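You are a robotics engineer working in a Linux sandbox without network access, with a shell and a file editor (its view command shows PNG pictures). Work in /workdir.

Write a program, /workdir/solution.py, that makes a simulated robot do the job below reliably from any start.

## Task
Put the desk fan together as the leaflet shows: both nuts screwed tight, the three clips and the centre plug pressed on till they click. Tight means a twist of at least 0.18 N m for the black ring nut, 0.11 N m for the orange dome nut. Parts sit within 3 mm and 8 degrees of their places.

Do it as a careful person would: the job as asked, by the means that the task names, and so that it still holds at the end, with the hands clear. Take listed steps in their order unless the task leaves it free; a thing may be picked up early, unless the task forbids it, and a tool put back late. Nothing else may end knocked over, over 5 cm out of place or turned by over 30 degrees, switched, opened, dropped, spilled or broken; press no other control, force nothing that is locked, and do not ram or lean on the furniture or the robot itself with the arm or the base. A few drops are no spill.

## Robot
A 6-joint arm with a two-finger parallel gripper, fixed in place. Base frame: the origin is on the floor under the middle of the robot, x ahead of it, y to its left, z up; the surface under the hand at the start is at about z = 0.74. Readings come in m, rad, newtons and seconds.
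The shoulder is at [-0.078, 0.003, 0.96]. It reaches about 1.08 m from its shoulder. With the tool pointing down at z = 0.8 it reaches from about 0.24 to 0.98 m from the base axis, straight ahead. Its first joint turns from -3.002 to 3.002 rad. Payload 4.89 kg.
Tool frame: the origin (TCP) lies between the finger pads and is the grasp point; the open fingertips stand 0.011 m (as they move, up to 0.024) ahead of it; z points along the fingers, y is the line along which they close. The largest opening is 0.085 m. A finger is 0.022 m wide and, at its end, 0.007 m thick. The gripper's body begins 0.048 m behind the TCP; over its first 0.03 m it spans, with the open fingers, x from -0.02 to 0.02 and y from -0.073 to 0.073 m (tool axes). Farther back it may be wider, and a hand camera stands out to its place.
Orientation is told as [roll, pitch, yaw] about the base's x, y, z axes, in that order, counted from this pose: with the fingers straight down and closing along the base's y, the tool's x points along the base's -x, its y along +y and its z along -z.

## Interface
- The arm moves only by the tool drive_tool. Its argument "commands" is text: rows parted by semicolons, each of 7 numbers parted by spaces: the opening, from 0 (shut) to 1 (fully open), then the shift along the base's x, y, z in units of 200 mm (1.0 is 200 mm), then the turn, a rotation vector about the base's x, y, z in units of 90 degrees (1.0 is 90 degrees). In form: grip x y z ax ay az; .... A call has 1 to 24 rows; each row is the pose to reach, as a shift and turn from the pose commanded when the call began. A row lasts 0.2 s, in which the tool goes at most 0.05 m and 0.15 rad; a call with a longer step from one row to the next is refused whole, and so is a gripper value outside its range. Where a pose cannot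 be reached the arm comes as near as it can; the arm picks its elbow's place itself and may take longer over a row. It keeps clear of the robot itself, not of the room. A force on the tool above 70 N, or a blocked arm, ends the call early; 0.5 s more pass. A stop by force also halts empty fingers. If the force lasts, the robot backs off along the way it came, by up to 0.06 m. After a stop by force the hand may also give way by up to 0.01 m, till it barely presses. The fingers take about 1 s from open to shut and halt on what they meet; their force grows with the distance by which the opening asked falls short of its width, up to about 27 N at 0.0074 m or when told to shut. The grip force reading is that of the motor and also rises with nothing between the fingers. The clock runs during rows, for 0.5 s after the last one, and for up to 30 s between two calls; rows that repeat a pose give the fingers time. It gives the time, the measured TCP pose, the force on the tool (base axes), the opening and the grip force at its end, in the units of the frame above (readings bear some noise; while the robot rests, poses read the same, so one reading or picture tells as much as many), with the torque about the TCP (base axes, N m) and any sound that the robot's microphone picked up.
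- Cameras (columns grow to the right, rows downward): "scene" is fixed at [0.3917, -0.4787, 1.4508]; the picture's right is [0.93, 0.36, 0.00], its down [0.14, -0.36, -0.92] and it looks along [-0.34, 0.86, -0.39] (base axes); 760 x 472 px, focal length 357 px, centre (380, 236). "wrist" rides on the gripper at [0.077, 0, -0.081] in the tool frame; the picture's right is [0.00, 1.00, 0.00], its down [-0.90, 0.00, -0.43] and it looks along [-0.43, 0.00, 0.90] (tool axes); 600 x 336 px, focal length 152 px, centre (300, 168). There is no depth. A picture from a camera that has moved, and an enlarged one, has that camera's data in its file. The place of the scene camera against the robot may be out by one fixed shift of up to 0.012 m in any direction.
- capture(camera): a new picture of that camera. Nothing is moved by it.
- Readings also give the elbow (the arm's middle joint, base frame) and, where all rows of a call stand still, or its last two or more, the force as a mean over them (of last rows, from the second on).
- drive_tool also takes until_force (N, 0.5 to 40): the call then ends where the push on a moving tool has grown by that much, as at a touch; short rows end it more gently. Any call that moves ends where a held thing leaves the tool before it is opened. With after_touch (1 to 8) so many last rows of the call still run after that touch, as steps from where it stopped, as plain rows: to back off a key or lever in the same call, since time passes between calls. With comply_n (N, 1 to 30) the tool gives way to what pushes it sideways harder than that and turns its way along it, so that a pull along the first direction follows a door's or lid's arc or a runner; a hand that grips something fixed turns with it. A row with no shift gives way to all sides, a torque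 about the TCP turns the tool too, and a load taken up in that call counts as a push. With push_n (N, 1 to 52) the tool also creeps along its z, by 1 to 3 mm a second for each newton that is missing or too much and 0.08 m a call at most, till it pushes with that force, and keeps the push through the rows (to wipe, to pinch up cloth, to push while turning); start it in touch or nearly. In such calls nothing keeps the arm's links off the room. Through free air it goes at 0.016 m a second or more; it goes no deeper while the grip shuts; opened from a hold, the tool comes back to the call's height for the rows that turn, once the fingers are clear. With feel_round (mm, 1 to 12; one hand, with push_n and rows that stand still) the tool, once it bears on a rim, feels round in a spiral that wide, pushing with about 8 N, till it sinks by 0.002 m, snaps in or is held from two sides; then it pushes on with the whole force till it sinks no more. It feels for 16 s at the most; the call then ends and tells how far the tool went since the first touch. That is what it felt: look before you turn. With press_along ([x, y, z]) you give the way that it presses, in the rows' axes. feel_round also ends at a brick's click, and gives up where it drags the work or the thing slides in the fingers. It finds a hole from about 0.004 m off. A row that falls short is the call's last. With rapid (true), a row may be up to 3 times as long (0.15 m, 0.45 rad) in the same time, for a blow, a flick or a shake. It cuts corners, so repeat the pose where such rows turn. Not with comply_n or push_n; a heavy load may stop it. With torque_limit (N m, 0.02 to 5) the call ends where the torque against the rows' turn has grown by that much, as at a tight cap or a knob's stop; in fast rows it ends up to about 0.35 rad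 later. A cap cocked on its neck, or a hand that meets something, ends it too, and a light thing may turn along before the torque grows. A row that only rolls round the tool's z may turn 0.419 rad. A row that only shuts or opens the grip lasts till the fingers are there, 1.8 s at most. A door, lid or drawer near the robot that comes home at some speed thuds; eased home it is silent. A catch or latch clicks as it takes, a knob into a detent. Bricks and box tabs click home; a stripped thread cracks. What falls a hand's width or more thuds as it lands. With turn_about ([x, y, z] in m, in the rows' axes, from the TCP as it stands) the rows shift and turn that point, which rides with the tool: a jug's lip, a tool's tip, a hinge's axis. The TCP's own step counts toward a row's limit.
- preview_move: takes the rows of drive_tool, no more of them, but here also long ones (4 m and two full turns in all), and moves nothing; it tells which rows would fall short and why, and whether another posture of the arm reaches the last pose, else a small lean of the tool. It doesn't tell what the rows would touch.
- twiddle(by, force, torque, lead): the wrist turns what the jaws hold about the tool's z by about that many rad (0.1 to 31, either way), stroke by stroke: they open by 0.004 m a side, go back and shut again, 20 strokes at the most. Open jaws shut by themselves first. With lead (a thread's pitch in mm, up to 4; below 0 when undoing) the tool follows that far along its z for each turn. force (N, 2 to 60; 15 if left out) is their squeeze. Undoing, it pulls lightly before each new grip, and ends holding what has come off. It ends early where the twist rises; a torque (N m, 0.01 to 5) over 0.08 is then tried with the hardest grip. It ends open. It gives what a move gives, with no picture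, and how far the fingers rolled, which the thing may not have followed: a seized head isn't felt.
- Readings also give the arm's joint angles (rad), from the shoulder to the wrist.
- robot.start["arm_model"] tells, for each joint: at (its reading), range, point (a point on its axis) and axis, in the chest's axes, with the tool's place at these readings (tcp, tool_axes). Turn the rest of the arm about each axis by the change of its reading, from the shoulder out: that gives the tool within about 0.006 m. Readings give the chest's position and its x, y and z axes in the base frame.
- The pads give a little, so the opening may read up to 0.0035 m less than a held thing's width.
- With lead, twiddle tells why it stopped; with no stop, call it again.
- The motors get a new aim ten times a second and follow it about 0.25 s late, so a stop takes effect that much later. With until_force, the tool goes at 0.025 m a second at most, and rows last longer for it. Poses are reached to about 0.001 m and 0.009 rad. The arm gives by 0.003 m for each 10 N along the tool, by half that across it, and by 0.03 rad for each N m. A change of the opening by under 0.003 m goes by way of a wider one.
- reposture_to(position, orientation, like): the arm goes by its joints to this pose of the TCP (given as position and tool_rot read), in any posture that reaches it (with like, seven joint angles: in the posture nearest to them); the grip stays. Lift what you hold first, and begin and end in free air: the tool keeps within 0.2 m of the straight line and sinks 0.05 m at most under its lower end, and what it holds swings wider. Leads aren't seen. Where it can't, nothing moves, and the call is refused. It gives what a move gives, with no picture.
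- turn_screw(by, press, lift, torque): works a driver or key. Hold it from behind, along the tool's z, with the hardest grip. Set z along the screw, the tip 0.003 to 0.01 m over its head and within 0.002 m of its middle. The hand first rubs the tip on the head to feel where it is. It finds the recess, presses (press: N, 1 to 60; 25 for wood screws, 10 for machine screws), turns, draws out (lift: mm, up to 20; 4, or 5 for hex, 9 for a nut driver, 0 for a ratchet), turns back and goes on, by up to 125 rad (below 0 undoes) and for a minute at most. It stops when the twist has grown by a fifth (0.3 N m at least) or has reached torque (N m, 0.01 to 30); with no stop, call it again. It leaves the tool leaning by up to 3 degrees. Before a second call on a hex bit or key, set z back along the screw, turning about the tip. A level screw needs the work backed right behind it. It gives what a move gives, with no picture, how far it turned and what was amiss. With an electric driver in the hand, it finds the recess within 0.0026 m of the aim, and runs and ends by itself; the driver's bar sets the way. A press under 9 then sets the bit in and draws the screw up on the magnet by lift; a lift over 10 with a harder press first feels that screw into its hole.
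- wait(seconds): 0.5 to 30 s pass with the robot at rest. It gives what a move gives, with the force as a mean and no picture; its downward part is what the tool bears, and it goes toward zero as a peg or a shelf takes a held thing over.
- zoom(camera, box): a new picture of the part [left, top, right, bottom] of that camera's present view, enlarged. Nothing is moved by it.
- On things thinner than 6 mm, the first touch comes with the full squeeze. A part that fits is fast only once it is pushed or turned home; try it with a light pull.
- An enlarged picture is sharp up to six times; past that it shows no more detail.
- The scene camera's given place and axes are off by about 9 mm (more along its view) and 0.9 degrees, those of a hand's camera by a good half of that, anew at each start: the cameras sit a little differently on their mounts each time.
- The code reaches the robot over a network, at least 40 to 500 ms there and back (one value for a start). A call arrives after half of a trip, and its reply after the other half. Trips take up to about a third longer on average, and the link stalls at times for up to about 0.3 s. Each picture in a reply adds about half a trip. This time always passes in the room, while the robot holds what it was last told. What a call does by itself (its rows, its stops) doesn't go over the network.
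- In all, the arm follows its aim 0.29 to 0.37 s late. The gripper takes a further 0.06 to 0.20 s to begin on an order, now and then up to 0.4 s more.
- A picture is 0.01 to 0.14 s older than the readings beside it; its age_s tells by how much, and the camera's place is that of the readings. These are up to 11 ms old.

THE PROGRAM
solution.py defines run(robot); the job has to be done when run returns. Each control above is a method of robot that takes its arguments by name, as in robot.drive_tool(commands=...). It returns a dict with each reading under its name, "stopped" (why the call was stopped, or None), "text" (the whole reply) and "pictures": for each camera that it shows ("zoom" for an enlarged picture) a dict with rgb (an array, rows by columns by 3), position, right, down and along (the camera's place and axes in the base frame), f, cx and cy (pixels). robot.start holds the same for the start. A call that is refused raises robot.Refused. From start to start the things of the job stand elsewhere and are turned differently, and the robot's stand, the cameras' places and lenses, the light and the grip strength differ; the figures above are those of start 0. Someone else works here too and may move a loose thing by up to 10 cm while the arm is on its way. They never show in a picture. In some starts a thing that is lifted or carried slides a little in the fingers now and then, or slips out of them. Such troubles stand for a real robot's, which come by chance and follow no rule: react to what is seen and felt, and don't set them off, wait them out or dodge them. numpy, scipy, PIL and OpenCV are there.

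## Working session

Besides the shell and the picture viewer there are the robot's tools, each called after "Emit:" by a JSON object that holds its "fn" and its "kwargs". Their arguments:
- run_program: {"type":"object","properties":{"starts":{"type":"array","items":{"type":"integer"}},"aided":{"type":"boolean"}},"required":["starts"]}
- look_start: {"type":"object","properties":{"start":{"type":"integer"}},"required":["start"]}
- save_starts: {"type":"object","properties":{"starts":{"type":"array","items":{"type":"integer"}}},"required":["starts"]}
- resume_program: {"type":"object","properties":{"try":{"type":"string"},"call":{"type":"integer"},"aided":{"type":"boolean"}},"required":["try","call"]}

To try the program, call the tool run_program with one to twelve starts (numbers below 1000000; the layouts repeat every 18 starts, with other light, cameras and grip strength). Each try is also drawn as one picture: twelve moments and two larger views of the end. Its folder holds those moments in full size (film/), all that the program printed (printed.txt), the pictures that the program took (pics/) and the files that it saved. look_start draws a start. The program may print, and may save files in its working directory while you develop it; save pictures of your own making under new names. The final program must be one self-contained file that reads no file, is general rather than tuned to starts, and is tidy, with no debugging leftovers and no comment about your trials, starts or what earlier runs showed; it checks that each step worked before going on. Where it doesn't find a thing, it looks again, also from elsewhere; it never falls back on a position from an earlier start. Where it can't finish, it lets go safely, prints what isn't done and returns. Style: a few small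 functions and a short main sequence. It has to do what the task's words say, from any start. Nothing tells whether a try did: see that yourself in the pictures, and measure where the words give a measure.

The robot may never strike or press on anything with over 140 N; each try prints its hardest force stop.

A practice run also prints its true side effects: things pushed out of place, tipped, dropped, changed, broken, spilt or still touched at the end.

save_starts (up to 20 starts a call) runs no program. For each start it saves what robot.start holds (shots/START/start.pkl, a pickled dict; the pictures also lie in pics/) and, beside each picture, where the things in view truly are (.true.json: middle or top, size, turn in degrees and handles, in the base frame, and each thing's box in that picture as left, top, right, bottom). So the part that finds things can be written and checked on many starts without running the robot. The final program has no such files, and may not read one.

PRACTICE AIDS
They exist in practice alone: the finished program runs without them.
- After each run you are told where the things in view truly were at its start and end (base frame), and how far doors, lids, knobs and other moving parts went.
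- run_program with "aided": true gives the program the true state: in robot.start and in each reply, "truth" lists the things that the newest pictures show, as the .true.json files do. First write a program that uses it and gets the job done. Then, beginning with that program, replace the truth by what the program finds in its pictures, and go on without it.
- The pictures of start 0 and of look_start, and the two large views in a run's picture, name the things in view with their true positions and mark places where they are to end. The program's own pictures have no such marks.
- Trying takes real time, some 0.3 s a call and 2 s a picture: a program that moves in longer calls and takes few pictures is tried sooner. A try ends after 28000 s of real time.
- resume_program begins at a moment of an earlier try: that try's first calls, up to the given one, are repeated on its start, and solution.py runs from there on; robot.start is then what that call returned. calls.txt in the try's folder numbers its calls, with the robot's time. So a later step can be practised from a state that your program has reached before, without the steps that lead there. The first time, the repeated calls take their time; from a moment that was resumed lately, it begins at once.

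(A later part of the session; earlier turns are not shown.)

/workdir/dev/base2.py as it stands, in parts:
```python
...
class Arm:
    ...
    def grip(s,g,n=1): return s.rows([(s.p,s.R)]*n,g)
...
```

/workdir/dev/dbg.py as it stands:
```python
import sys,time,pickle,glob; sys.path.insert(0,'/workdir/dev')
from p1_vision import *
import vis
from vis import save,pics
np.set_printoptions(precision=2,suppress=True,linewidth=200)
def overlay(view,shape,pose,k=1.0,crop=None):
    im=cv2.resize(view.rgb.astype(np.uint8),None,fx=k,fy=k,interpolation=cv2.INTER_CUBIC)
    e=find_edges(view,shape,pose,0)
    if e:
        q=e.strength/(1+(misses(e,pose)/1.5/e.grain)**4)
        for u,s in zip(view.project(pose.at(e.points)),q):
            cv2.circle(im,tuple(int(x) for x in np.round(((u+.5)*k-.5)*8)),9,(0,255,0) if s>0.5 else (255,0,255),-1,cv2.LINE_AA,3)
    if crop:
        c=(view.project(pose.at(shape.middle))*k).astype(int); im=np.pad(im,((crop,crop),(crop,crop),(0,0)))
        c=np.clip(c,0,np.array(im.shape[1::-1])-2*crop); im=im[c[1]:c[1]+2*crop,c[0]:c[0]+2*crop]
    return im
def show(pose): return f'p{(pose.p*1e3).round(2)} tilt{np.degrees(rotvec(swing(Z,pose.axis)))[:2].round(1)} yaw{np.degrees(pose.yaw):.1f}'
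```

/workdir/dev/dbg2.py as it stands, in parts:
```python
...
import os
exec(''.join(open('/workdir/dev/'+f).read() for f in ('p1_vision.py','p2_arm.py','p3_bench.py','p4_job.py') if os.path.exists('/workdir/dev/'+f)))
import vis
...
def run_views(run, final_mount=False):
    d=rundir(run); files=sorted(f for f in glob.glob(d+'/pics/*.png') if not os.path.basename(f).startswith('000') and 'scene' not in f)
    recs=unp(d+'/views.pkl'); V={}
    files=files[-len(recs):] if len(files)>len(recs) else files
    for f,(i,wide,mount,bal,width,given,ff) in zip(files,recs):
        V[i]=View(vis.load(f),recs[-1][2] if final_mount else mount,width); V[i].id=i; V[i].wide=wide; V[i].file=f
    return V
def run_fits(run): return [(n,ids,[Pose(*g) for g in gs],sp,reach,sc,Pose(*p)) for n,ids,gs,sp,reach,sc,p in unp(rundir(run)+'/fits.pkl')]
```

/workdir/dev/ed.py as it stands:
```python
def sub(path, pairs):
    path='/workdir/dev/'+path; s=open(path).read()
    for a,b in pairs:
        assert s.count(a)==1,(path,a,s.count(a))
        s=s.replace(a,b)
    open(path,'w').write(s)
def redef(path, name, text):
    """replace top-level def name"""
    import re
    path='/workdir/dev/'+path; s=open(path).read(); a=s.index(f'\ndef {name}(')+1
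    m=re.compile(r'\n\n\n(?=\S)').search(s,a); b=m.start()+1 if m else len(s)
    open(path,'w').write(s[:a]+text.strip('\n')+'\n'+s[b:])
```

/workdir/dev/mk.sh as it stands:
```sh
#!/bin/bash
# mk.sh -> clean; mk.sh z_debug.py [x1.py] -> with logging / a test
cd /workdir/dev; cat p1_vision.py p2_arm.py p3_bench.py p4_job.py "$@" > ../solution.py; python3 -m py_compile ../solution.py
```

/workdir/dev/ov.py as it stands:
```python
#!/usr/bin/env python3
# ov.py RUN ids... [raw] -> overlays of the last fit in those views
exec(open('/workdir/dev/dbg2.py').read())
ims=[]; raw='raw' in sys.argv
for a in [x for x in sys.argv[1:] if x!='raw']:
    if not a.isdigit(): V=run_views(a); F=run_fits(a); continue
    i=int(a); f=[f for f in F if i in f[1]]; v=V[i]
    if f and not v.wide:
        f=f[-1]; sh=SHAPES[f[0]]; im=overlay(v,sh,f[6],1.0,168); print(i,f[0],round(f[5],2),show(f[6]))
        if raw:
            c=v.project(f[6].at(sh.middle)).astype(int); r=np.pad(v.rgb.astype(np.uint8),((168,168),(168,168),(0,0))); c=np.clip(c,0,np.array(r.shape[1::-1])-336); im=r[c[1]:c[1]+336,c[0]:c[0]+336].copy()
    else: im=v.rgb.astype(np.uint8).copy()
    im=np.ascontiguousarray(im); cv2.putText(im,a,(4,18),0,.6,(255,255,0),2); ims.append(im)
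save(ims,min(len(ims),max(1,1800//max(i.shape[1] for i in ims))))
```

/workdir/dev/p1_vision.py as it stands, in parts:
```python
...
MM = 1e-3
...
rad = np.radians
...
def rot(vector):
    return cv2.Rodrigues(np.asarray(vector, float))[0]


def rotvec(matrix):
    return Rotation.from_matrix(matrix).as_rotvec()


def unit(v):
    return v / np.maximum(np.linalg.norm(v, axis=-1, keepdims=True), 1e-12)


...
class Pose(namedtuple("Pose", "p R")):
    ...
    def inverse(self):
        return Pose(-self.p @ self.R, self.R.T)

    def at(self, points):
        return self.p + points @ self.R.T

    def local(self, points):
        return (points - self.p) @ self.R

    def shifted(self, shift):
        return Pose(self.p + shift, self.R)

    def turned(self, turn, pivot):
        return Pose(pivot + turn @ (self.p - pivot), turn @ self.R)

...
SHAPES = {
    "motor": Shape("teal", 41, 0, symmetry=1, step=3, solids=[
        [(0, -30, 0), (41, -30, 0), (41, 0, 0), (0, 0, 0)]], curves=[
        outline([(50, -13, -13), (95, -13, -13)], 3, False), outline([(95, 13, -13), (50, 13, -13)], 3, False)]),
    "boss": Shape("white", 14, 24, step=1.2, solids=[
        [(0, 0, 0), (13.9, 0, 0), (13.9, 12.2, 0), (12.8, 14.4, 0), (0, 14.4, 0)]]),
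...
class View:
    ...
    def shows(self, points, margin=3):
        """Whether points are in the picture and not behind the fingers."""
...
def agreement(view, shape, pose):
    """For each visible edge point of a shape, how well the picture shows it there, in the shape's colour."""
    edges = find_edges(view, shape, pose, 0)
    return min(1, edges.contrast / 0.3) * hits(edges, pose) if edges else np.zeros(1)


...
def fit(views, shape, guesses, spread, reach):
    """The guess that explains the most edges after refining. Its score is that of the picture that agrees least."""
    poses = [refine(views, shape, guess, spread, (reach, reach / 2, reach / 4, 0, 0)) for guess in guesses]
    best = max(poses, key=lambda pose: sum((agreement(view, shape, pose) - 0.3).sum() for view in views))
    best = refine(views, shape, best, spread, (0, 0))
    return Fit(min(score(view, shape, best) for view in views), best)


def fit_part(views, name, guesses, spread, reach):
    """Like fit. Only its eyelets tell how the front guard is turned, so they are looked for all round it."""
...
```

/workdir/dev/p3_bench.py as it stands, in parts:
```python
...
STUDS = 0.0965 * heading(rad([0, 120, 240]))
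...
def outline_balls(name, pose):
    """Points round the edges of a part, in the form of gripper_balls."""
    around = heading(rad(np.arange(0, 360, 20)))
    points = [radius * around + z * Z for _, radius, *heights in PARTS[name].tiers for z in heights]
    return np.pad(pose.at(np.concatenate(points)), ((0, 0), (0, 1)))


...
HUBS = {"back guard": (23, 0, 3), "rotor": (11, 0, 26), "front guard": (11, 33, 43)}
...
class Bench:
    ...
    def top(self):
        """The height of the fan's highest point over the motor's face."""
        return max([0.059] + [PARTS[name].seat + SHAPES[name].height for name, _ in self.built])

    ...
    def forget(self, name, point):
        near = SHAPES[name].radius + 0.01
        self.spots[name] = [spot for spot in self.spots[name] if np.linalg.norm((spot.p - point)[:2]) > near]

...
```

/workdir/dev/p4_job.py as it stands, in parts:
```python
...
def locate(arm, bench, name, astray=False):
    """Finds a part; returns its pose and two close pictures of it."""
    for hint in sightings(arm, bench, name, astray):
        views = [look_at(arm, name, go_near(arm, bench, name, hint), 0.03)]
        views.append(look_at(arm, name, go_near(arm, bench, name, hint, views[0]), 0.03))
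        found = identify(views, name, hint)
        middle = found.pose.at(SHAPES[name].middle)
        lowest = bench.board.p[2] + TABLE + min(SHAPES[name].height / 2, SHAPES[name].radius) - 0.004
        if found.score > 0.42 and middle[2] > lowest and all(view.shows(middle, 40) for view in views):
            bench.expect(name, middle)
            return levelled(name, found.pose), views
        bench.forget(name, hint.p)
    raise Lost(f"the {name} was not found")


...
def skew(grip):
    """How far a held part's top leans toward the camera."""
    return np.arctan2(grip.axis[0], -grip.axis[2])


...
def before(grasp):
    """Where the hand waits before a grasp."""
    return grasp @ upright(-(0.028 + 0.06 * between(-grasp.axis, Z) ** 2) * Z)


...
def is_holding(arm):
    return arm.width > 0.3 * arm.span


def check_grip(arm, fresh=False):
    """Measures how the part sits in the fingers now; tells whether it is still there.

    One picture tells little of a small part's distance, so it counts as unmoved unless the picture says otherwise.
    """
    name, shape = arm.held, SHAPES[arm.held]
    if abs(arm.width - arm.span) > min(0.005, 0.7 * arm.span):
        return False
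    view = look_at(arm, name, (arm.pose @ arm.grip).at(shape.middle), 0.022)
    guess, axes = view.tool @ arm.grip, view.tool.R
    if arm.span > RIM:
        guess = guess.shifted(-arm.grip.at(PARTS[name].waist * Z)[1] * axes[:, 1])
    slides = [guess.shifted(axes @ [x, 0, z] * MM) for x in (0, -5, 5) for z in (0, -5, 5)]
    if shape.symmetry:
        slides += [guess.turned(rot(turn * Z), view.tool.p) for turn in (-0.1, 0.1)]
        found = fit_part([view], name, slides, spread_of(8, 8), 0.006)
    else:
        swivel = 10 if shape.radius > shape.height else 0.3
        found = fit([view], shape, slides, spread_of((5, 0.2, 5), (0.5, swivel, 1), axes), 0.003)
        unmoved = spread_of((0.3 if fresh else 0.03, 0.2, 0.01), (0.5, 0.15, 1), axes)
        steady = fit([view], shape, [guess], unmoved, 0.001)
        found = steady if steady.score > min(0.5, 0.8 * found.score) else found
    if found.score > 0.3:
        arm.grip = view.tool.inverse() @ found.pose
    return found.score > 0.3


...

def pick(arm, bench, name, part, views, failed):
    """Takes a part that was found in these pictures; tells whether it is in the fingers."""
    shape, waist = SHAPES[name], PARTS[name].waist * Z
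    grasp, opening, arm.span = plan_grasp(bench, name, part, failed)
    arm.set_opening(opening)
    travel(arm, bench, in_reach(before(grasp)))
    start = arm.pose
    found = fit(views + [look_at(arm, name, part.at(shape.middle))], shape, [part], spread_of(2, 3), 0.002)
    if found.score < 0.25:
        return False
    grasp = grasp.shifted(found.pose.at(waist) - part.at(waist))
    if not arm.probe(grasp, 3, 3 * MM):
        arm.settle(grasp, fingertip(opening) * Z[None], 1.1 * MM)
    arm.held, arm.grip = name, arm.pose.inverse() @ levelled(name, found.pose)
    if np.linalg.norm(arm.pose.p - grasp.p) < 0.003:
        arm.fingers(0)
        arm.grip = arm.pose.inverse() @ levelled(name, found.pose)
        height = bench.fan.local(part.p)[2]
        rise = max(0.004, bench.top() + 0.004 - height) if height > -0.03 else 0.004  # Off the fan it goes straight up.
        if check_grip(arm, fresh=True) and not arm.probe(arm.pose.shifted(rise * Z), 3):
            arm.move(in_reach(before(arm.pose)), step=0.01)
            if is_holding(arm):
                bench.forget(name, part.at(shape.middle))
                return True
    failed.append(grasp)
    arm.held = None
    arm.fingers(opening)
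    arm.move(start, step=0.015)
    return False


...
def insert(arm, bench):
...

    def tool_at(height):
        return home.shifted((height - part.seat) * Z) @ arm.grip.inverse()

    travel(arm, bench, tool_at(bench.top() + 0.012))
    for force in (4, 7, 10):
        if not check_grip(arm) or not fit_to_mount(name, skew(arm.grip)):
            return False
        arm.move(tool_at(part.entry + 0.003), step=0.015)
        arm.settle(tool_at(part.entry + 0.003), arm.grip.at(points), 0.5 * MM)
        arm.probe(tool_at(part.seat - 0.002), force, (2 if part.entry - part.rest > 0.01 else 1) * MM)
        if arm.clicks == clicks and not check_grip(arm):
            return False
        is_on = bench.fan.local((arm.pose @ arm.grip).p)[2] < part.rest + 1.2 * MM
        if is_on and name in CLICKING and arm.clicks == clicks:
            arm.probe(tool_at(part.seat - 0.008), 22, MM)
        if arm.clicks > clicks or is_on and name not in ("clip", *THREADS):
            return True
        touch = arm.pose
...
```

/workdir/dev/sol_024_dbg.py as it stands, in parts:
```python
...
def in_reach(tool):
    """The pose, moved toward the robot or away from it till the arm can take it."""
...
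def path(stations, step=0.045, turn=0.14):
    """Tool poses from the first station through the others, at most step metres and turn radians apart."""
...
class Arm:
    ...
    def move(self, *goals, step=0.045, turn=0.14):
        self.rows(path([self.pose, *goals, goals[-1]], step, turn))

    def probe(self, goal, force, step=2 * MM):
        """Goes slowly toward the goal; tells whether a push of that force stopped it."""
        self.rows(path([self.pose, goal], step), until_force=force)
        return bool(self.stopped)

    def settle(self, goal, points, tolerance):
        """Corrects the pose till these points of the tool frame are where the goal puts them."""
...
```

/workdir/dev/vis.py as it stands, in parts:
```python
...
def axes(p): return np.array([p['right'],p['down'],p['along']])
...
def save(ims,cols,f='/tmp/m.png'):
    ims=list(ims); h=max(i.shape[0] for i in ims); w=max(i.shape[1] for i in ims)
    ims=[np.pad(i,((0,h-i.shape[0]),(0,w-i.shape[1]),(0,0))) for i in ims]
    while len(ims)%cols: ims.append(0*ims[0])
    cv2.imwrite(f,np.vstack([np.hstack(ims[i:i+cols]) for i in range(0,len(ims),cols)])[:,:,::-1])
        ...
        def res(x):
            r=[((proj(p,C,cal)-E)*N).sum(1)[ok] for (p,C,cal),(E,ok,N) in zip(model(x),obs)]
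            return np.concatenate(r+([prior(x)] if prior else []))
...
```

```bash
cd /workdir; python3 dev/ov.py 025_start99 86 87 88 89; awk '$1>=640 && $1<=673' runs/025_start99/log.txt | cut -c1-200;  awk '$1>=717 && $1<=830' runs/025_start99/log.txt | cut -c1-200 | grep -v spots | head -50
```

```text
86 front guard 0.67 p[617.51 580.57 751.56] tilt[-0.2  0.1] yaw12.7
87 front guard 0.42 p[454.7  540.25 896.91] tilt[ 3.6 -2.7] yaw18.9
88 front guard 0.45 p[459.   544.4  894.86] tilt[ 6.2 -2.8] yaw26.6
89 front guard 0.45 p[457.67 543.72 895.49] tilt[ 4.9 -3.3] yaw24.2
  642     spots 82 front:1.6(627 587) clip:2.2(507 347),2.1(570 319),1.2(863 585) plug:2.2(627 407)
  650     fit front guard [83, 84] 0.78 p[617.4 580.3 751.8] tilt[-0.1  0.1] yaw12.7 [78.3 78.4] 1.2s
  650     fit front guard [83, 84] 0.78 p[617.4 580.3 751.8] tilt[-0.   0.1] yaw12.7 [78.  78.8] 0.4s
  650     fit front guard [83, 84] 0.78 p[617.4 580.3 751.8] tilt[-0.   0.1] yaw12.7 [78.1 80.1] 1.9s
  650     fit front guard [83, 84] 0.79 p[617.4 580.3 751.8] tilt[-0.   0.1] yaw12.7 [78.8 80.9] 1.6s
  650     fit front guard [83, 84] 0.77 p[617.4 580.3 751.8] tilt[-0.   0.1] yaw12.7 [76.7 80. ] 0.3s
  650    < locate (p[617.4 580.3 751.8] tilt[-0.   0.1] yaw12.7, ())
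  650    > pick front guard p[617.4 580.3 751.8] tilt[-0.   0.1] yaw12.7
  650     > plan_grasp front guard p[617.4 580.3 751.8] tilt[-0.   0.1] yaw12.7
  650     < plan_grasp p[617.5 580.3 809.4] lean[-0.  0.] yaw34 0.05500000000000001 skew -0
  664     fit front guard [83, 84, 85] 0.79 p[617.4 580.2 751.7] tilt[-0.1  0.1] yaw12.7 [79.  81.2 80. ] 0.3s
  669     > check_grip
  669      fit front guard [86] 0.67 p[617.5 580.6 751.6] tilt[-0.2  0.1] yaw12.7  0.6s
  669     < check_grip True w 0.0426 [-0.3 -0.1 59.3] skew 0.2
  673    < pick True
  673    > insert
  717     ! p[451.5 533.7 957.1] lean[-1. -2.] yaw83 w 0.0399 stops so far: 6, the hardest at 84 N
  717    < insert False
  717    > set_down
  722     ! p[182.4 551.3 823.1] lean[ -6. -10.] yaw155 w 0.0395 stops so far: 6, the hardest at 84 N
  725     ! p[183.8 553.7 812.5] lean[-4. -7.] yaw155 w 0.0395 stops so far: 6, the hardest at 84 N / stopped in row 8: the force on the tool changed by as much as was asked; the commanded pose now li
  725     > let_go 0.026
  726      ! p[182.9 553.1 811.5] lean[-4. -6.] yaw155 w 0.0548 stops so far: 6, the hardest at 84 N
  728      ! p[181.8 555.  849.1] lean[-4. -6.] yaw155 w 0.0548 stops so far: 6, the hardest at 84 N
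  728    < set_down True
  728   < put_on False
  728   > line_up front guard
  731    ! p[447.2 532.5 950.8] lean[ 0. -0.] yaw160 w 0.0852 stops so far: 6, the hardest at 84 N
  731    fit back guard [93] 0.61 p[448.8 532.7 813.7] tilt[-0.1 -0. ] yaw148.0  0.1s
  731   > put_on front guard False
  731    > locate front guard False
  736     ! p[177.9 555.8 912.7] lean[-0.  0.] yaw160 w 0.0852 stops so far: 6, the hardest at 84 N
  738     ! p[188.8 557.1 912.5] lean[ 0. -0.] yaw160 w 0.0852 stops so far: 6, the hardest at 84 N
  744     ! p[188.8 557.6 912.3] lean[ 0. -0.] yaw20 w 0.0852 stops so far: 6, the hardest at 84 N
  744     fit front guard [95, 96] 0.81 p[177.4 555.2 751.8] tilt[-0.  0.] yaw34.4 [82.7 81.4] 3.0s
  744     fit front guard [95, 96] 0.82 p[177.4 555.2 751.8] tilt[0. 0.] yaw34.5 [85.3 81.6] 0.7s
  744     fit front guard [95, 96] 0.81 p[177.4 555.2 751.9] tilt[-0.  0.] yaw34.5 [83.6 80.9] 3.1s
  744     fit front guard [95, 96] 0.81 p[177.4 555.2 751.9] tilt[-0.  0.] yaw34.5 [82.8 80.7] 2.2s
  744     fit front guard [95, 96] 0.81 p[177.4 555.2 751.8] tilt[-0.  0.] yaw34.5 [84.1 80.8] 0.3s
  744    < locate (p[177.4 555.2 751.8] tilt[-0.  0.] yaw34.5, ())
  744    > pick front guard p[177.4 555.2 751.8] tilt[-0.  0.] yaw34.5
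  744     > plan_grasp front guard p[177.4 555.2 751.8] tilt[-0.  0.] yaw34.5
  744     < plan_grasp p[177.4 555.2 809.4] lean[-0.  0.] yaw61 0.05500000000000001 skew -0
  761     ! p[176.9 554.3 837.2] lean[-0. -0.] yaw61 w 0.0547 stops so far: 6, the hardest at 84 N
  761     fit front guard [95, 96, 97] 0.81 p[177.4 555.2 751.9] tilt[-0. -0.] yaw34.4 [83.6 80.9 83.3] 0.3s
  764     ! p[178.1 556.2 810.8] lean[-0. -0.] yaw61 w 0.0547 stops so far: 6, the hardest at 84 N
  765     ! p[177.3 555.3 809.1] lean[0. 0.] yaw62 w 0.0547 stops so far: 6, the hardest at 84 N
  768     ! p[177.6 555.4 809.4] lean[0. 0.] yaw62 w 0.0404 stops so far: 6, the hardest at 84 N
  768     > check_grip
  768      fit front guard [98] 0.74 p[177.6 555.4 751.6] tilt[ 0.1 -0.3] yaw34.1  0.5s
  768     < check_grip True w 0.0404 [-0.  -0.4 57.7] skew 0.1
  770     ! p[177.7 555.3 812.4] lean[0. 0.] yaw62 w 0.0402 stops so far: 6, the hardest at 84 N
  772     ! p[179.6 556.3 840.9] lean[0. 0.] yaw62 w 0.0402 stops so far: 6, the hardest at 84 N
  772    < pick True
  772    > insert
  776     ! p[446.1 533.5 951. ] lean[0. 0.] yaw56 w 0.0402 stops so far: 6, the hardest at 84 N
  776     > check_grip
  776      fit front guard [99] 0.58 p[445.8 533.  892.9] tilt[-0.1  0.3] yaw27.0  0.5s
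  776     < check_grip True w 0.0402 [ 0.2 -0.4 58. ] skew -0.2
  779     ! p[449.8 532.3 929.8] lean[ 0. -0.] yaw56 w 0.0402 stops so far: 6, the hardest at 84 N
  780     ! p[449.7 532.3 929.8] lean[ 0. -0.] yaw56 w 0.0402 stops so far: 6, the hardest at 84 N
  781     ! p[448.4 532.5 929.5] lean[0. 0.] yaw56 w 0.0402 stops so far: 6, the hardest at 84 N
  782     ! p[447.7 532.1 930.6] lean[ 0. -0.] yaw56 w 0.0402 stops so far: 6, the hardest at 84 N
  783     ! p[448.6 532.1 929.1] lean[ 1. -0.] yaw56 w 0.0402 stops so far: 6, the hardest at 84 N
  786     ! p[449.4 533.  911.7] lean[0. 0.] yaw56 w 0.0402 stops so far: 6, the hardest at 84 N
  786     > check_grip
```

View /tmp/m.png

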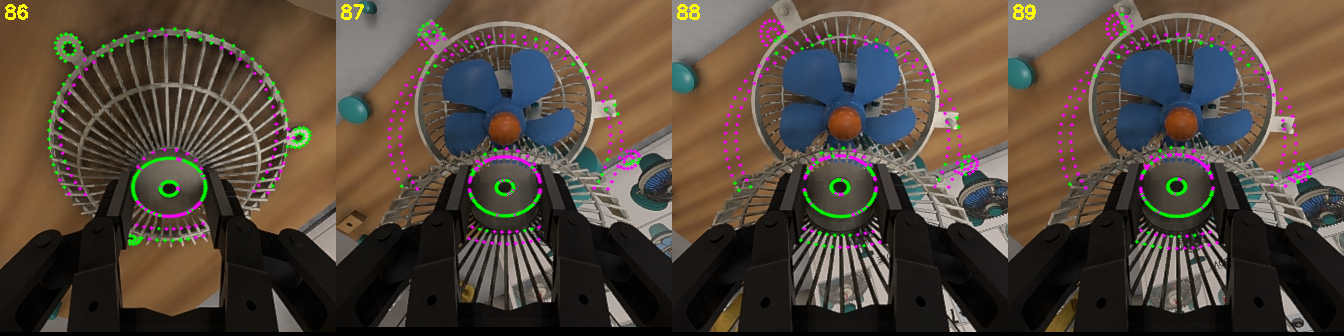

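```bash
cd /workdir/dev; python3 - <<'E'
exec(open('ed.py').read())
sub('p3_bench.py',[
('''    return np.pad(pose.at(np.concatenate(points)), ((0, 0), (0, 1)))''','''    points += [1.08 * STUDS] * (name == "front guard")
    return np.pad(pose.at(np.concatenate(points)), ((0, 0), (0, 1)))'''),
])
sub('p4_job.py',[
('''        slides += [guess.turned(rot(turn * Z), view.tool.p) for turn in (-0.1, 0.1)]
''','''        turns = [0.1 * Z, -0.1 * Z] + [angle * axes[:, 1] for angle in rad([-50, -35, -22, -11, 11, 22, 35, 50])]
        slides += [guess.turned(rot(turn), view.tool.at(0.02 * Z)) for turn in turns]
'''),
('''def pick(arm, bench, name, part, views, failed):''','''def lift(arm, bench):
    """Lifts the held part: off the fan straight up, from beside the fan so as to miss the guard's tabs."""
    away = (arm.pose @ arm.grip).p - bench.fan.p
    if arm.probe(arm.pose.shifted((0.004 + (bench.top() - away[2]) * (away[2] > -0.03)) * Z), 3):
        return False
    overlap = 0.13 + SHAPES[arm.held].radius - np.linalg.norm(away[:2])
    aside = unit(away * [1, 1, 0]) * np.clip(overlap, 0, 0.07) * (arm.held in HUBS and away[2] < -0.03)
    arm.move(in_reach(before(arm.pose).shifted(aside * bool(bench.built))), step=0.01)
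    return is_holding(arm)


def pick(arm, bench, name, part, views, failed):'''),
('''        height = bench.fan.local(part.p)[2]
        rise = max(0.004, bench.top() + 0.004 - height) if height > -0.03 else 0.004  # Off the fan it goes straight up.
        if check_grip(arm, fresh=True) and not arm.probe(arm.pose.shifted(rise * Z), 3):
            arm.move(in_reach(before(arm.pose)), step=0.01)
            if is_holding(arm):
                bench.forget(name, part.at(shape.middle))
                return True
''','''        if check_grip(arm, fresh=True) and lift(arm, bench):
            bench.forget(name, part.at(shape.middle))
            return True
'''),
('''        arm.move(tool_at(part.entry + 0.003), step=0.015)
        arm.settle(tool_at(part.entry + 0.003), arm.grip.at(points), 0.5 * MM)
''','''        if arm.probe(tool_at(part.entry + 0.003), 5, 5 * MM):
            arm.move(arm.pose.shifted(0.008 * Z))
            continue
        arm.settle(tool_at(part.entry + 0.003), arm.grip.at(points), 0.5 * MM)
'''),
])
E
cat > /tmp/f.py <<'E'
exec(open('/workdir/dev/dbg2.py').read())
import sys
runs=[os.path.basename(d) for p in sys.argv[1:] for d in sorted(glob.glob('/workdir/runs/'+p+'*'))]
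for run in runs:
    V=run_views(run)
    for n,ids,gs,sp,reach,sc,p in run_fits(run):
        if n in HUBS and len(gs)==11 and len(ids)==1:
            v=V[ids[0]]; guess=gs[0]; axes=v.tool.R
            turns = [0.1 * Z, -0.1 * Z] + [angle * axes[:, 1] for angle in rad([-50, -35, -22, -11, 11, 22, 35, 50])]
            sl=gs[:9]+[guess.turned(rot(turn), v.tool.at(0.02 * Z)) for turn in turns]
            f=fit_part([v],n,sl,sp,reach); d=np.degrees(np.linalg.norm(rotvec(f.pose.R@p.R.T)))
            if d>1.5 or f.score<.45: print(run,ids,n,'%.2f -> %.2f'%(sc,f.score),'d %.1f'%d,'skew %.1f'%np.degrees(skew(v.tool.inverse()@f.pose)),flush=True)
E
(python3 /tmp/f.py 025 > /tmp/f1.txt &) ; python3 /tmp/f.py 024 > /tmp/f2.txt; sleep 20; cat /tmp/f1.txt /tmp/f2.txt
```

```text
025_start118 [94] front guard 0.43 -> 0.52 d 3.5 skew 9.4
025_start123 [81] front guard 0.56 -> 0.62 d 2.0 skew 7.4
025_start99 [87] front guard 0.39 -> 0.42 d 9.7 skew 3.8
025_start99 [88] front guard 0.45 -> 0.45 d 0.0 skew 5.3
025_start99 [89] front guard 0.45 -> 0.45 d 0.2 skew 5.9
025_start99 [90] front guard 0.41 -> 0.41 d 0.0 skew 5.3
025_start99 [91] front guard 0.38 -> 0.42 d 6.5 skew 7.4
025_start99 [92] front guard 0.44 -> 0.45 d 0.1 skew 6.0
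024_start98 [84] front guard 0.42 -> 0.52 d 10.0 skew 0.8
024_start98 [85] front guard 0.42 -> 0.44 d 2.8 skew 3.0
```

```bash
cd /workdir; awk '$1>=815 && $1<=870' runs/025_start98/log.txt | cut -c1-210 | grep -v spots | head -40; echo; awk '$1>=735 && $1<=1010' runs/025_start111/log.txt | cut -c1-170 | grep -v "spots\|fit " | head -90
```

```text
  822     fit clip [109, 110, 111] 0.67 p[625.5 533.2 752. ] tilt[0.  0.2] yaw-3.2 [66.8 71.4 76.2] 0.3s
  827     > check_grip
  827      fit clip [112] 0.57 p[624.7 532.9 753.2] tilt[0.5 0.3] yaw-3.3  0.4s
  827      fit clip [112] 0.62 p[625.3 533.5 752.1] tilt[0.8 0.5] yaw-3.3  0.1s
  827     < check_grip True w 0.014 [-2.2  0.3 28. ] skew -0.0
  832    < pick True
  832    > insert
  840     > check_grip
  840      fit clip [113] 0.12 p[388.8 634.2 905.6] tilt[0.7 0.5] yaw177.6  0.4s
  840      fit clip [113] 0.00 p[385.6 632.3 910. ] tilt[0.7 0.5] yaw177.6  0.1s
  840     < check_grip False w 0.0096 [-2.2  0.3 28. ] skew -0.0
  840    < insert False
  840    > set_down
  848     ! p[481.7 641.3 775.8] lean[ 0. -0.] yaw196 w 0.0096 stopped in row 12: the force on the tool changed by as much as was asked; the commanded pose now lies on the row's line, as far al
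  848     > let_go 0.026
  851    < set_down True
  851   < put_on False
  851   > line_up clip
  856    fit front guard [114] 0.69 p[299.6 587.5 854.1] tilt[ 0.1 -0.1] yaw147.6  0.1s
  856   > put_on clip False
  856    > locate clip False

  746     > check_grip
  746     < check_grip True w 0.0143 [-2.5 -0.  28.2] skew -0.1
  750    < pick True
  750    > insert
  753     ! p[661.3 215.8 939. ] lean[-0.  0.] yaw-32 w 0.0 heard: thud / stopped in row 11: the held thing left the tool; the commanded pose is now the measured one
  753     > check_grip
  753     < check_grip False w 0.0 [-2.5 -0.  28.2] skew -0.1
  753    < insert False
  753   < put_on False
  753   > put_on clip True
  753    > locate clip True
  753     > seen_by_colour clip
  764    < locate (p[717.  245.1 858.3] tilt[0. 0.] yaw-9.5, ())
  764    > pick clip p[717.  245.1 858.3] tilt[0. 0.] yaw-9.5
  764     > plan_grasp clip p[717.  245.1 858.3] tilt[0. 0.] yaw-9.5
  764     < plan_grasp p[720.3 244.6 889.8] lean[-1. -8.] yaw170 0.0263 skew 8
  810     > check_grip
  810     < check_grip True w 0.0143 [-7.7 -0.1 30.7] skew 7.8
  812     ! p[720.5 244.3 890.2] lean[-1. -8.] yaw170 w 0.0143 stopped in row 2: the force on the tool changed by as much as was asked; the commanded pose now lies on the
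  815    < pick False
  815   < put_on False
  815   > put_on clip True
  815    > locate clip True
  815     > seen_by_colour clip
  909    < locate (p[696.3 149.5 758.6] tilt[ 80.3 -35.5] yaw29.1, ())
  909    > pick clip p[696.3 149.5 758.6] tilt[ 80.3 -35.5] yaw29.1
  909     > plan_grasp clip p[696.3 149.5 758.6] tilt[ 80.3 -35.5] yaw29.1
  909     < plan_grasp p[690.1 135.6 780.4] lean[ 9. -4.] yaw66 0.0263 skew 78
  926     > check_grip
  926     < check_grip True w 0.0143 [-11.5   0.   24.6] skew 77.9
  930    < pick True
  930    > set_down
  942     ! p[770.7 101.3 775.7] lean[62. -1.] yaw-91 w 0.0138 stopped in row 10: the force on the tool changed by as much as was asked; the commanded pose now lies on th
  942     > let_go 0.026
  944    < set_down True
  944   < put_on False
  944   > line_up clip
  949   > put_on clip False
  949    > locate clip False
  963    < locate (p[771.4 116.7 751.8] tilt[0. 0.] yaw-22.5, ())
  963    > pick clip p[771.4 116.7 751.8] tilt[0. 0.] yaw-22.5
  963     > plan_grasp clip p[771.4 116.7 751.8] tilt[0. 0.] yaw-22.5
  963     < plan_grasp p[768.4 116.7 780.1] lean[0. 0.] yaw0 0.0263 skew 0
  979     > check_grip
  979     < check_grip True w 0.0138 [-3.6 -0.  28.3] skew -0.5
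  982    < pick True
  982    > insert
  987     > check_grip
  987     < check_grip False w 0.0062 [-3.6 -0.  28.3] skew -0.5
  987    < insert False
  987    > set_down
  994     ! p[556.3 462.2 775.9] lean[-1. -0.] yaw-74 w 0.0062 stopped in row 12: the force on the tool changed by as much as was asked; the commanded pose now lies on th
  994     > let_go 0.026
  997    < set_down True
  997   < put_on False
  997   > line_up clip
 1001   > put_on clip False
 1001    > locate clip False
```

```bash
cd /workdir/dev; cat > /tmp/g.py <<'E'
exec(open('/workdir/dev/dbg2.py').read())
run='025_start99'; V=run_views(run)
n,ids,gs,sp,reach,sc,p=[f for f in run_fits(run) if f[1]==[87]][0]
v=V[87]; guess=gs[0]; axes=v.tool.R; sh=SHAPES[n]; res=[]
print(v.tool.local(guess.at(sh.height*Z))*1e3)
for a in range(-60,61,6):
  for pv in (.015,.022):
    g=guess.turned(rot(rad(a)*axes[:,1]),v.tool.at(pv*Z)); f=fit([v],sh,[g],sp,reach); ag=agreement(v,sh,f.pose)
    res.append((f.score,f.pose)); print(a,pv,'%.2f'%f.score,'ev %.0f'%(ag-.3).sum(),len(ag),'skew %.1f'%np.degrees(skew(v.tool.inverse()@f.pose)),(v.tool.local(f.pose.at(sh.height*Z))*1e3).round(1))
best=max(res,key=lambda r:r[0])[1]
from PIL import Image
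Image.fromarray(np.hstack([overlay(v,sh,best,1.2),overlay(v,sh,p,1.2)])).save('/tmp/m.png')
E
python3 /tmp/g.py
```

```text
[-0.13  0.   15.31]
-60 0.015 0.32 ev 9 281 skew 57.5 [-4.2  0.2 21.4]
-60 0.022 0.36 ev 16 282 skew 54.7 [-0.6  0.3 21.2]
-54 0.015 0.30 ev 1 281 skew 51.8 [-1.  -0.6 17.5]
-54 0.022 0.37 ev 23 289 skew 47.6 [-4.3  0.5 24.3]
-48 0.015 0.35 ev 22 284 skew 46.2 [-4.5  0.  21.6]
-48 0.022 0.35 ev 17 291 skew 42.4 [-4.6  0.6 24.3]
-42 0.015 0.36 ev 10 283 skew 39.4 [-3.8  0.  20.4]
-42 0.022 0.37 ev 22 288 skew 40.7 [ 0.5  1.4 20.2]
-36 0.015 0.33 ev 10 285 skew 36.6 [-4.   0.4 20.8]
-36 0.022 0.31 ev 4 295 skew 33.3 [-0.2  1.1 20. ]
-30 0.015 0.34 ev 14 317 skew 23.9 [-4.3  0.4 21.1]
-30 0.022 0.34 ev 15 318 skew 23.8 [-3.8  0.3 20.9]
-24 0.015 0.35 ev 16 319 skew 23.0 [-4.   0.7 20.8]
-24 0.022 0.37 ev 21 329 skew 19.9 [-3.1  0.  19.4]
-18 0.015 0.37 ev 22 332 skew 14.6 [-1.4  0.6 17. ]
-18 0.022 0.36 ev 22 333 skew 14.1 [-1.7  0.7 17.1]
-12 0.015 0.38 ev 30 330 skew 12.3 [-3.4  0.4 18.1]
-12 0.022 0.39 ev 28 335 skew 11.0 [-1.   0.1 15.5]
-6 0.015 0.38 ev 30 333 skew 5.5 [-0.9  0.1 14.3]
-6 0.022 0.40 ev 30 336 skew 5.6 [ 0.2 -0.  13.3]
0 0.015 0.34 ev 13 340 skew 1.6 [ 1.3  0.1 11.3]
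0 0.022 0.34 ev 13 340 skew 1.6 [ 1.3  0.1 11.3]
6 0.015 0.32 ev 3 335 skew -6.2 [-4.1  0.1 13.9]
6 0.022 0.32 ev 9 337 skew -6.1 [-4.  -0.  13.8]
12 0.015 0.29 ev 0 338 skew -13.6 [ 0.  -0.3 10.7]
12 0.022 0.29 ev -2 331 skew -11.1 [-4.7 -0.3 16.7]
18 0.015 0.26 ev -14 338 skew -15.0 [-0.8 -0.4 12.3]
18 0.022 0.29 ev -3 338 skew -13.6 [-0.4 -0.3 11.4]
24 0.015 0.21 ev -34 335 skew -19.3 [-2.4  1.1 16.7]
24 0.022 0.28 ev -5 339 skew -13.8 [-0.3 -0.2 11.3]
30 0.015 0.17 ev -36 285 skew -31.4 [ 2.   2.4 17.4]
30 0.022 0.15 ev -43 294 skew -31.3 [-5.8 -1.2 24.3]
36 0.015 0.23 ev -19 288 skew -34.4 [ 1.6 -2.7 19.3]
36 0.022 0.10 ev -58 308 skew -36.4 [-4.6 -1.7 18.2]
42 0.015 0.20 ev -29 302 skew -42.4 [-0.  -2.4 20.4]
42 0.022 0.13 ev -52 310 skew -43.2 [-4.3  2.  16.7]
48 0.015 0.18 ev -36 300 skew -47.0 [ 0.6 -2.7 17.8]
48 0.022 0.15 ev -49 311 skew -45.2 [-6.4 -1.4 20.4]
54 0.015 0.14 ev -49 305 skew -50.1 [-3.  -2.7 20.4]
54 0.022 0.15 ev -47 308 skew -51.1 [-5.3 -2.1 22.9]
60 0.015 0.16 ev -34 255 skew -59.3 [-1.2 -2.  22.7]
60 0.022 0.14 ev -41 236 skew -59.8 [-5.9 -1.2 21.1]
```

View /tmp/m.png

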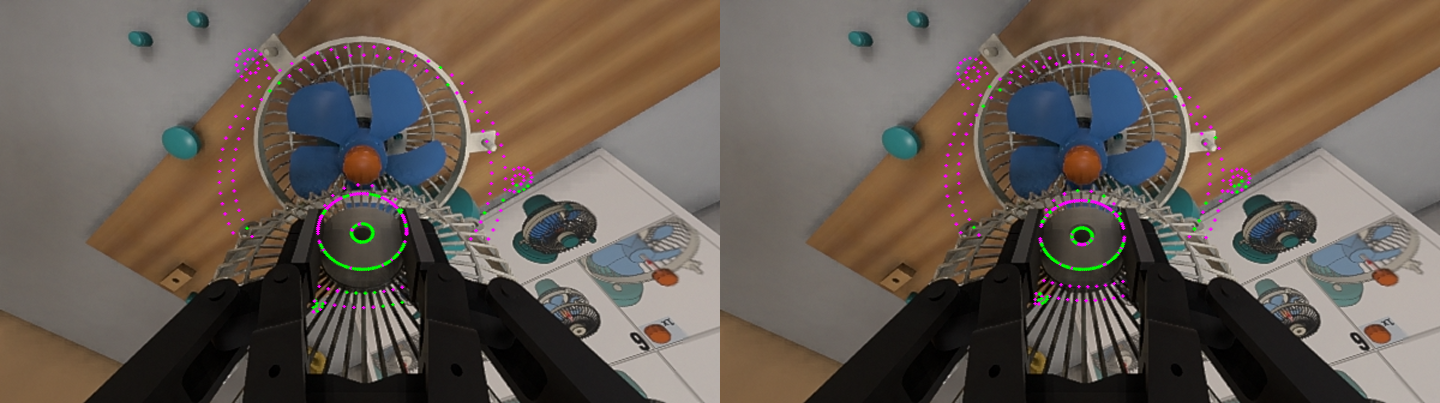

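```bash
cd /workdir/dev; sed -i 's/range(-60,61,6)/range(-105,-55,5)/; s/for pv in (.015,.022)/for pv in (.015,.019,.024)/' /tmp/g.py; python3 /tmp/g.py; python3 - <<'E'
exec(open('/workdir/dev/dbg2.py').read())
from collections import defaultdict
S=defaultdict(list)
for d in sorted(glob.glob('/workdir/runs/02[2-5]*')):
    try: F=run_fits(os.path.basename(d))
    except Exception: continue
    for n,ids,gs,sp,reach,sc,p in F:
        if n in HUBS and len(gs)==11 and len(ids)==1: S[n].append(sc)
for n in S: print(n,len(S[n]),np.sort(S[n])[:16].round(2),np.median(S[n]))
E
```

```text
[-0.13  0.   15.31]
-105 0.015 0.59 ev 62 232 skew 85.5 [-4.8  0.1 20.9]
-105 0.019 0.33 ev 9 189 skew 100.3 [-5.7 -0.3 32. ]
-105 0.024 0.47 ev 39 218 skew 97.6 [ 4.7  0.5 33. ]
-100 0.015 0.56 ev 62 242 skew 85.9 [-4.1  0.2 20.2]
-100 0.019 0.40 ev 20 202 skew 96.0 [-4.8  0.1 27.9]
-100 0.024 0.48 ev 43 227 skew 95.7 [ 3.6  0.5 34.1]
-95 0.015 0.61 ev 67 219 skew 86.2 [-3.2  0.1 19.3]
-95 0.019 0.44 ev 27 217 skew 91.2 [-7.1  0.4 29.1]
-95 0.024 0.51 ev 46 232 skew 95.2 [ 3.1  0.4 34.6]
-90 0.015 0.64 ev 71 221 skew 85.8 [-2.2  0.  18.4]
-90 0.019 0.60 ev 78 248 skew 81.1 [-7.6  0.2 24. ]
-90 0.024 0.45 ev 38 231 skew 94.0 [ 3.1  0.2 34.3]
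-85 0.015 0.60 ev 70 230 skew 85.2 [-3.5 -0.1 19.7]
-85 0.019 0.59 ev 82 251 skew 80.8 [-7.5  0.2 24. ]
-85 0.024 0.35 ev 15 254 skew 88.8 [ 1.  -0.  35.9]
-80 0.015 0.60 ev 75 248 skew 81.1 [-7.4  0.2 23.9]
-80 0.019 0.41 ev 30 266 skew 75.3 [-4.7  0.  22.6]
-80 0.024 0.34 ev 8 291 skew 80.8 [ 0.7 -0.1 37.3]
-75 0.015 0.55 ev 71 262 skew 76.3 [-9.8  0.3 26.6]
-75 0.019 0.37 ev 21 264 skew 73.4 [-2.   0.1 20.5]
-75 0.024 0.26 ev -11 293 skew 72.3 [ 1.2  0.1 33. ]
-70 0.015 0.35 ev 14 280 skew 69.9 [-9.7  0.2 27.3]
-70 0.019 0.34 ev 10 290 skew 67.6 [ 3.9  0.1 16.5]
-70 0.024 0.24 ev -18 289 skew 63.0 [ 3.  -1.  23.9]
-65 0.015 0.37 ev 22 284 skew 64.8 [-8.9  0.4 27.2]
-65 0.019 0.37 ev 22 282 skew 61.5 [ 1.6  0.3 18.9]
-65 0.024 0.26 ev -19 275 skew 66.9 [10.2 -3.3 17.3]
-60 0.015 0.32 ev 9 281 skew 57.5 [-4.2  0.2 21.4]
-60 0.019 0.38 ev 18 281 skew 60.3 [ 0.3  0.3 20.2]
-60 0.024 0.32 ev 11 294 skew 58.2 [ 6.7  0.  14.8]
back guard 156 [0.27 0.71 0.71 0.71 0.71 0.71 0.71 0.72 0.72 0.73 0.73 0.74 0.74 0.74 0.74 0.74] 0.8081264099051877
rotor 208 [0.52 0.53 0.53 0.55 0.55 0.56 0.57 0.57 0.57 0.57 0.57 0.57 0.58 0.58 0.58 0.58] 0.679332947743174
front guard 146 [0.38 0.39 0.41 0.42 0.42 0.43 0.44 0.45 0.45 0.48 0.5  0.51 0.51 0.52 0.52 0.53] 0.628066168752649
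```

View /tmp/m.png

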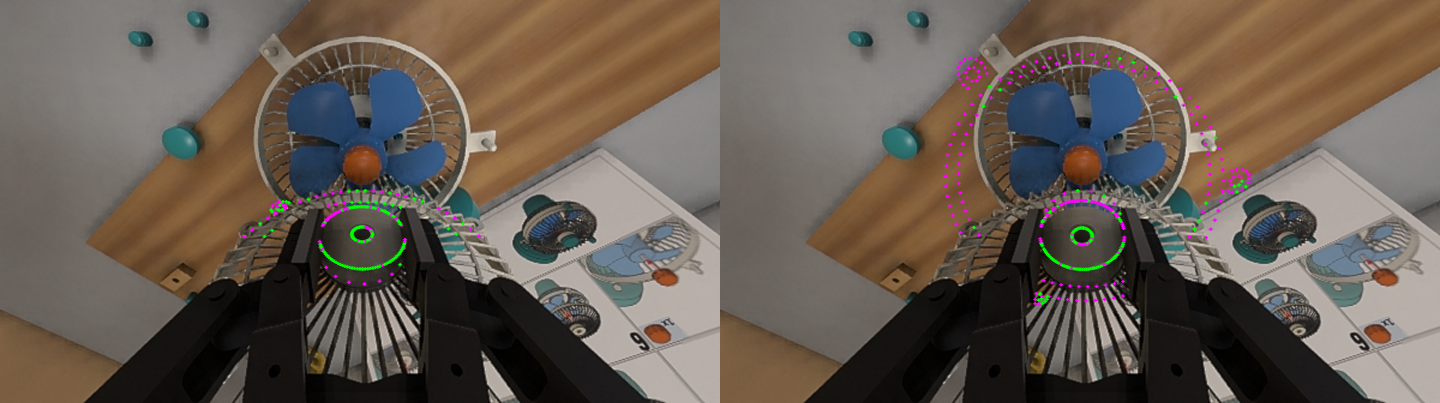

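```bash
cd /workdir/dev; python3 - <<'E'
exec(open('ed.py').read())
sub('p4_job.py',[
('''rad([-50, -35, -22, -11, 11, 22, 35, 50])]
        slides += [guess.turned(rot(turn), view.tool.at(0.02 * Z)) for turn in turns]''','''rad(np.arange(-90, 91, 12))]
        slides += [guess.turned(rot(turn), view.tool.at(0.017 * Z)) for turn in turns]'''),
('''        if found.score > 0.42 and middle[2] > lowest and all(view.shows(middle, 40) for view in views):
''','''        is_loose = all(np.linalg.norm(pose.p - found.pose.p) > 0.006 for other, pose in bench.built if other == name)
        if found.score > 0.42 and is_loose and middle[2] > lowest and all(view.shows(middle, 40) for view in views):
'''),
])
redef('p4_job.py','lift','''
def lift(arm, bench):
    """Lifts the held part, off the fan straight up; tells whether it came. A large part must miss the guard's tabs."""
    offset = (arm.pose @ arm.grip).p - bench.fan.p
    on_fan, outward = offset[2] > -0.03, offset * [1, 1, 0]
    if arm.probe(arm.pose.shifted((0.004 + on_fan * max(bench.top() - offset[2], 0)) * Z), 3):
        return False
    goal = before(arm.pose)
    if bench.built and arm.held in HUBS and not on_fan:
        goal = goal.shifted(np.clip(0.13 + SHAPES[arm.held].radius - np.linalg.norm(outward), 0, 0.07) * unit(outward))
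    arm.move(in_reach(goal), step=0.01)
    return is_holding(arm)
''')
E
sed -i 's/rad(\[-50, -35, -22, -11, 11, 22, 35, 50\])/rad(np.arange(-90, 91, 12))/; s/0.02 \* Z/0.017 * Z/' /tmp/f.py
(python3 /tmp/f.py 025 > /tmp/f1.txt &) ; python3 /tmp/f.py 023 > /tmp/f2.txt; sleep 25; cat /tmp/f1.txt /tmp/f2.txt; awk 'length>120' p*.py
```

```text
025_start118 [94] front guard 0.43 -> 0.45 d 0.6 skew 6.0
025_start123 [81] front guard 0.56 -> 0.61 d 2.1 skew 7.5
025_start98 [56] rotor 0.61 -> 0.61 d 2.2 skew -2.0
025_start99 [87] front guard 0.39 -> 0.64 d 95.7 skew 85.1
025_start99 [88] front guard 0.45 -> 0.63 d 95.2 skew 80.8
025_start99 [89] front guard 0.45 -> 0.65 d 83.0 skew 85.2
025_start99 [90] front guard 0.41 -> 0.43 d 1.3 skew 4.6
025_start99 [91] front guard 0.38 -> 0.42 d 6.5 skew 7.4
025_start99 [92] front guard 0.44 -> 0.42 d 4.7 skew 6.2
```

```bash
cd /workdir; python3 dev/an.py 025 2>&1 | grep "start111\|start116" | tr ';' '\n' | cut -c1-150 | tail -14;  awk '$1>=815 && $1<=909' runs/025_start111/log.txt | cut -c1-170 | head -50; awk '$1>=900' runs/025_start112/log.txt | cut -c1-200 | tail -25
```

```text
 314 rotor p[-114.4 497.7 751.9] tilt[-0. 0.1] yaw45.1 LOST w0.0
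 314 rotor p[-114.4 497.7 751.9] tilt[-0. 0.1] yaw45.1 insert False
 314 rotor p[-114.4 497.7 751.9] tilt[-0. 0.1] yaw45.1 put_on False
 314 survey
 466 set_down
 480 dome nut p[336.7 424.4 756.5] tilt[-16.5 178.2] yaw179.1 put_on False
 533 set_down
 546 dome nut p[347.8 387.4 757.1] tilt[ 62.1 167.7] yaw125.0 put_on False
 584 set_down
 595 dome nut p[363.7 366.3 752.2] tilt[-68.1 -55.8] yaw-9.4 put_on False
 922 clip p[625.7 532.5 752. ] tilt[0. 0.] yaw-3.1 LOST w0.0079
 922 clip p[625.7 532.5 752. ] tilt[0. 0.] yaw-3.1 insert False
 922 set_down
 933 clip p[625.7 532.5 752. ] tilt[0. 0.] yaw-3.1 put_on False => The fan is put together.
  815    < pick False
  815   < put_on False
  815   > put_on clip True
  815    > locate clip True
  815     > seen_by_colour clip
  826     fit clip [112, 113] 0.20 p[702.  307.4 886.7] tilt[-15.6 -34.5] yaw2.6 [48.9 20.4] 2.1s
  826     fit clip [112, 113] 0.22 p[701.5 307.9 887.3] tilt[-32.7 -42.2] yaw1.8 [36.4 22.5] 0.5s
  826     fit clip [112, 113] 0.32 p[692.4 307.6 887.2] tilt[-34.8  56.9] yaw-18.7 [35.2 31.9] 1.4s
  826     fit clip [112, 113] 0.02 p[702.  306.1 881.5] tilt[-49.2 -75.4] yaw11.9 [39.6  2.1] 1.4s
  826     fit clip [112, 113] 0.30 p[692.4 307.4 887.6] tilt[-34.9  56.4] yaw-20.3 [33.4 30.1] 0.2s
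  840     fit clip [114, 115] 0.00 p[609.2 373.8 869.7] tilt[ 67.8 -63. ] yaw-0.5 [0. 0.] 1.8s
  840     fit clip [114, 115] 0.00 p[609.1 374.1 869.6] tilt[ 69.8 -62.6] yaw-7.0 [0. 0.] 0.5s
  840     fit clip [114, 115] 0.00 p[609.3 374.1 869.3] tilt[ 68.7 -62.5] yaw-3.6 [0. 0.] 1.5s
  840     fit clip [114, 115] 0.00 p[609.1 374.1 869.1] tilt[ 65.3 -61.9] yaw1.5 [0. 0.] 1.3s
  840     fit clip [114, 115] 0.00 p[609.3 374.  869.3] tilt[ 68.6 -62.9] yaw-10.0 [0. 0.] 0.2s
  852     spots 116 clip:9.0(663 214) plug:2.3(688 -21)
  870     spots 117 clip:9.0(663 214) plug:2.3(688 -21)
  888     fit clip [118, 119] 0.00 p[664.7 215.9 771. ] tilt[148.2  16.7] yaw14.4 [0. 0.] 2.0s
  888     fit clip [118, 119] 0.06 p[662.2 219.  778.5] tilt[151.    4.6] yaw5.2 [13.2  6.2] 0.5s
  888     fit clip [118, 119] 0.05 p[661.8 220.1 777.8] tilt[148.2   6.6] yaw6.2 [17.4  5. ] 1.3s
  888     fit clip [118, 119] 0.00 p[668.8 219.4 759.5] tilt[ 64.2 -63.1] yaw0.5 [0. 0.] 1.2s
  888     fit clip [118, 119] 0.06 p[662.  219.2 778.2] tilt[146.8   9.8] yaw8.7 [18.6  5.7] 0.2s
  888     spots 120 clip:2.3(694 146) plug:2.3(688 -21)
  899     spots 121 clip:2.3(692 143) plug:2.3(688 -21)
  909     fit clip [122, 123] 0.71 p[696.3 149.6 758.6] tilt[ 80.5 -35.5] yaw25.6 [79.7 71.5] 2.1s
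  909     fit clip [122, 123] 0.76 p[696.3 149.6 758.6] tilt[ 80.5 -35.7] yaw22.0 [78.9 76.2] 0.7s
  909     fit clip [122, 123] 0.75 p[696.3 149.6 758.6] tilt[ 80.7 -35.7] yaw24.5 [82.6 75.2] 1.8s
  909     fit clip [122, 123] 0.71 p[696.2 149.4 759.5] tilt[ 82.6 -35.7] yaw21.6 [70.5 74.8] 1.5s
  909     fit clip [122, 123] 0.76 p[696.3 149.5 758.6] tilt[ 80.3 -35.5] yaw29.1 [77.6 76.2] 0.2s
  909    < locate (p[696.3 149.5 758.6] tilt[ 80.3 -35.5] yaw29.1, ())
  909    > pick clip p[696.3 149.5 758.6] tilt[ 80.3 -35.5] yaw29.1
  909     > plan_grasp clip p[696.3 149.5 758.6] tilt[ 80.3 -35.5] yaw29.1
  909     < plan_grasp p[690.1 135.6 780.4] lean[ 9. -4.] yaw66 0.0263 skew 78
  906     fit plug [123, 124, 125] 0.88 p[617.  434.5 742.2] tilt[-15.6  29.4] yaw14.9 [89.3 95.2 87.6] 0.2s
  912     > check_grip
  912      fit plug [126] 0.60 p[617.3 434.5 742.2] tilt[-16.6  27.9] yaw16.8  0.4s
  912      fit plug [126] 0.63 p[617.3 434.5 742.4] tilt[-16.5  27.8] yaw16.9  0.1s
  912     < check_grip True w 0.0391 [ 7.  -0.3 30.4] skew -23.8
  916    < pick True
  916    > insert
  921     > check_grip
  921      fit plug [127] 0.80 p[399.4 585.5 909.3] tilt[0. 0.] yaw8.1  0.4s
  921      fit plug [127] 0.80 p[399.2 585.2 909.4] tilt[0. 0.] yaw8.1  0.1s
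  921     < check_grip True w 0.0391 [ 7.  -0.3 30.4] skew -23.9
  929     ! p[397.4 581.4 923.5] lean[ 19. -14.] yaw49 w 0.0391 stopped in row 10: the force on the tool changed by as much as was asked; the commanded pose now lies on the row's line, as far al
  929     > check_grip
  929      fit plug [128] 0.78 p[400.9 587.1 893.3] tilt[0. 0.] yaw7.6  0.4s
  929      fit plug [128] 0.76 p[400.7 586.9 893.3] tilt[0. 0.] yaw7.6  0.1s
  929     < check_grip True w 0.0391 [ 7.  -0.3 30.4] skew -23.8
  934    < insert True
  934    > let_go
  937   < put_on True
  937   > press plug p[400.7 586.1 888.1] tilt[0. 0.] yaw87.7
  946    ! p[400.6 586.3 933.7] lean[ 0. -0.] yaw48 w 0.0003 heard: snap
  949   > confirm plug
  952    fit plug [129] 0.93 p[400.6 586.  887.4] tilt[ 0.1 -0.3] yaw87.7  0.1s
  952   < confirm True
  953  mount [ 0.3  2.3 -2.4  2.7  2.   2.1]
```

```bash
cd /workdir/dev; python3 - <<'E'
exec(open('ed.py').read())
sub('p4_job.py',[('rad(np.arange(-90, 91, 12))','rad(np.arange(-90, 91, 10))'),('view.tool.at(0.017 * Z)','view.tool.at(0.018 * Z)')])
E
./mk.sh z_debug.py
```

```text
(no output)
```

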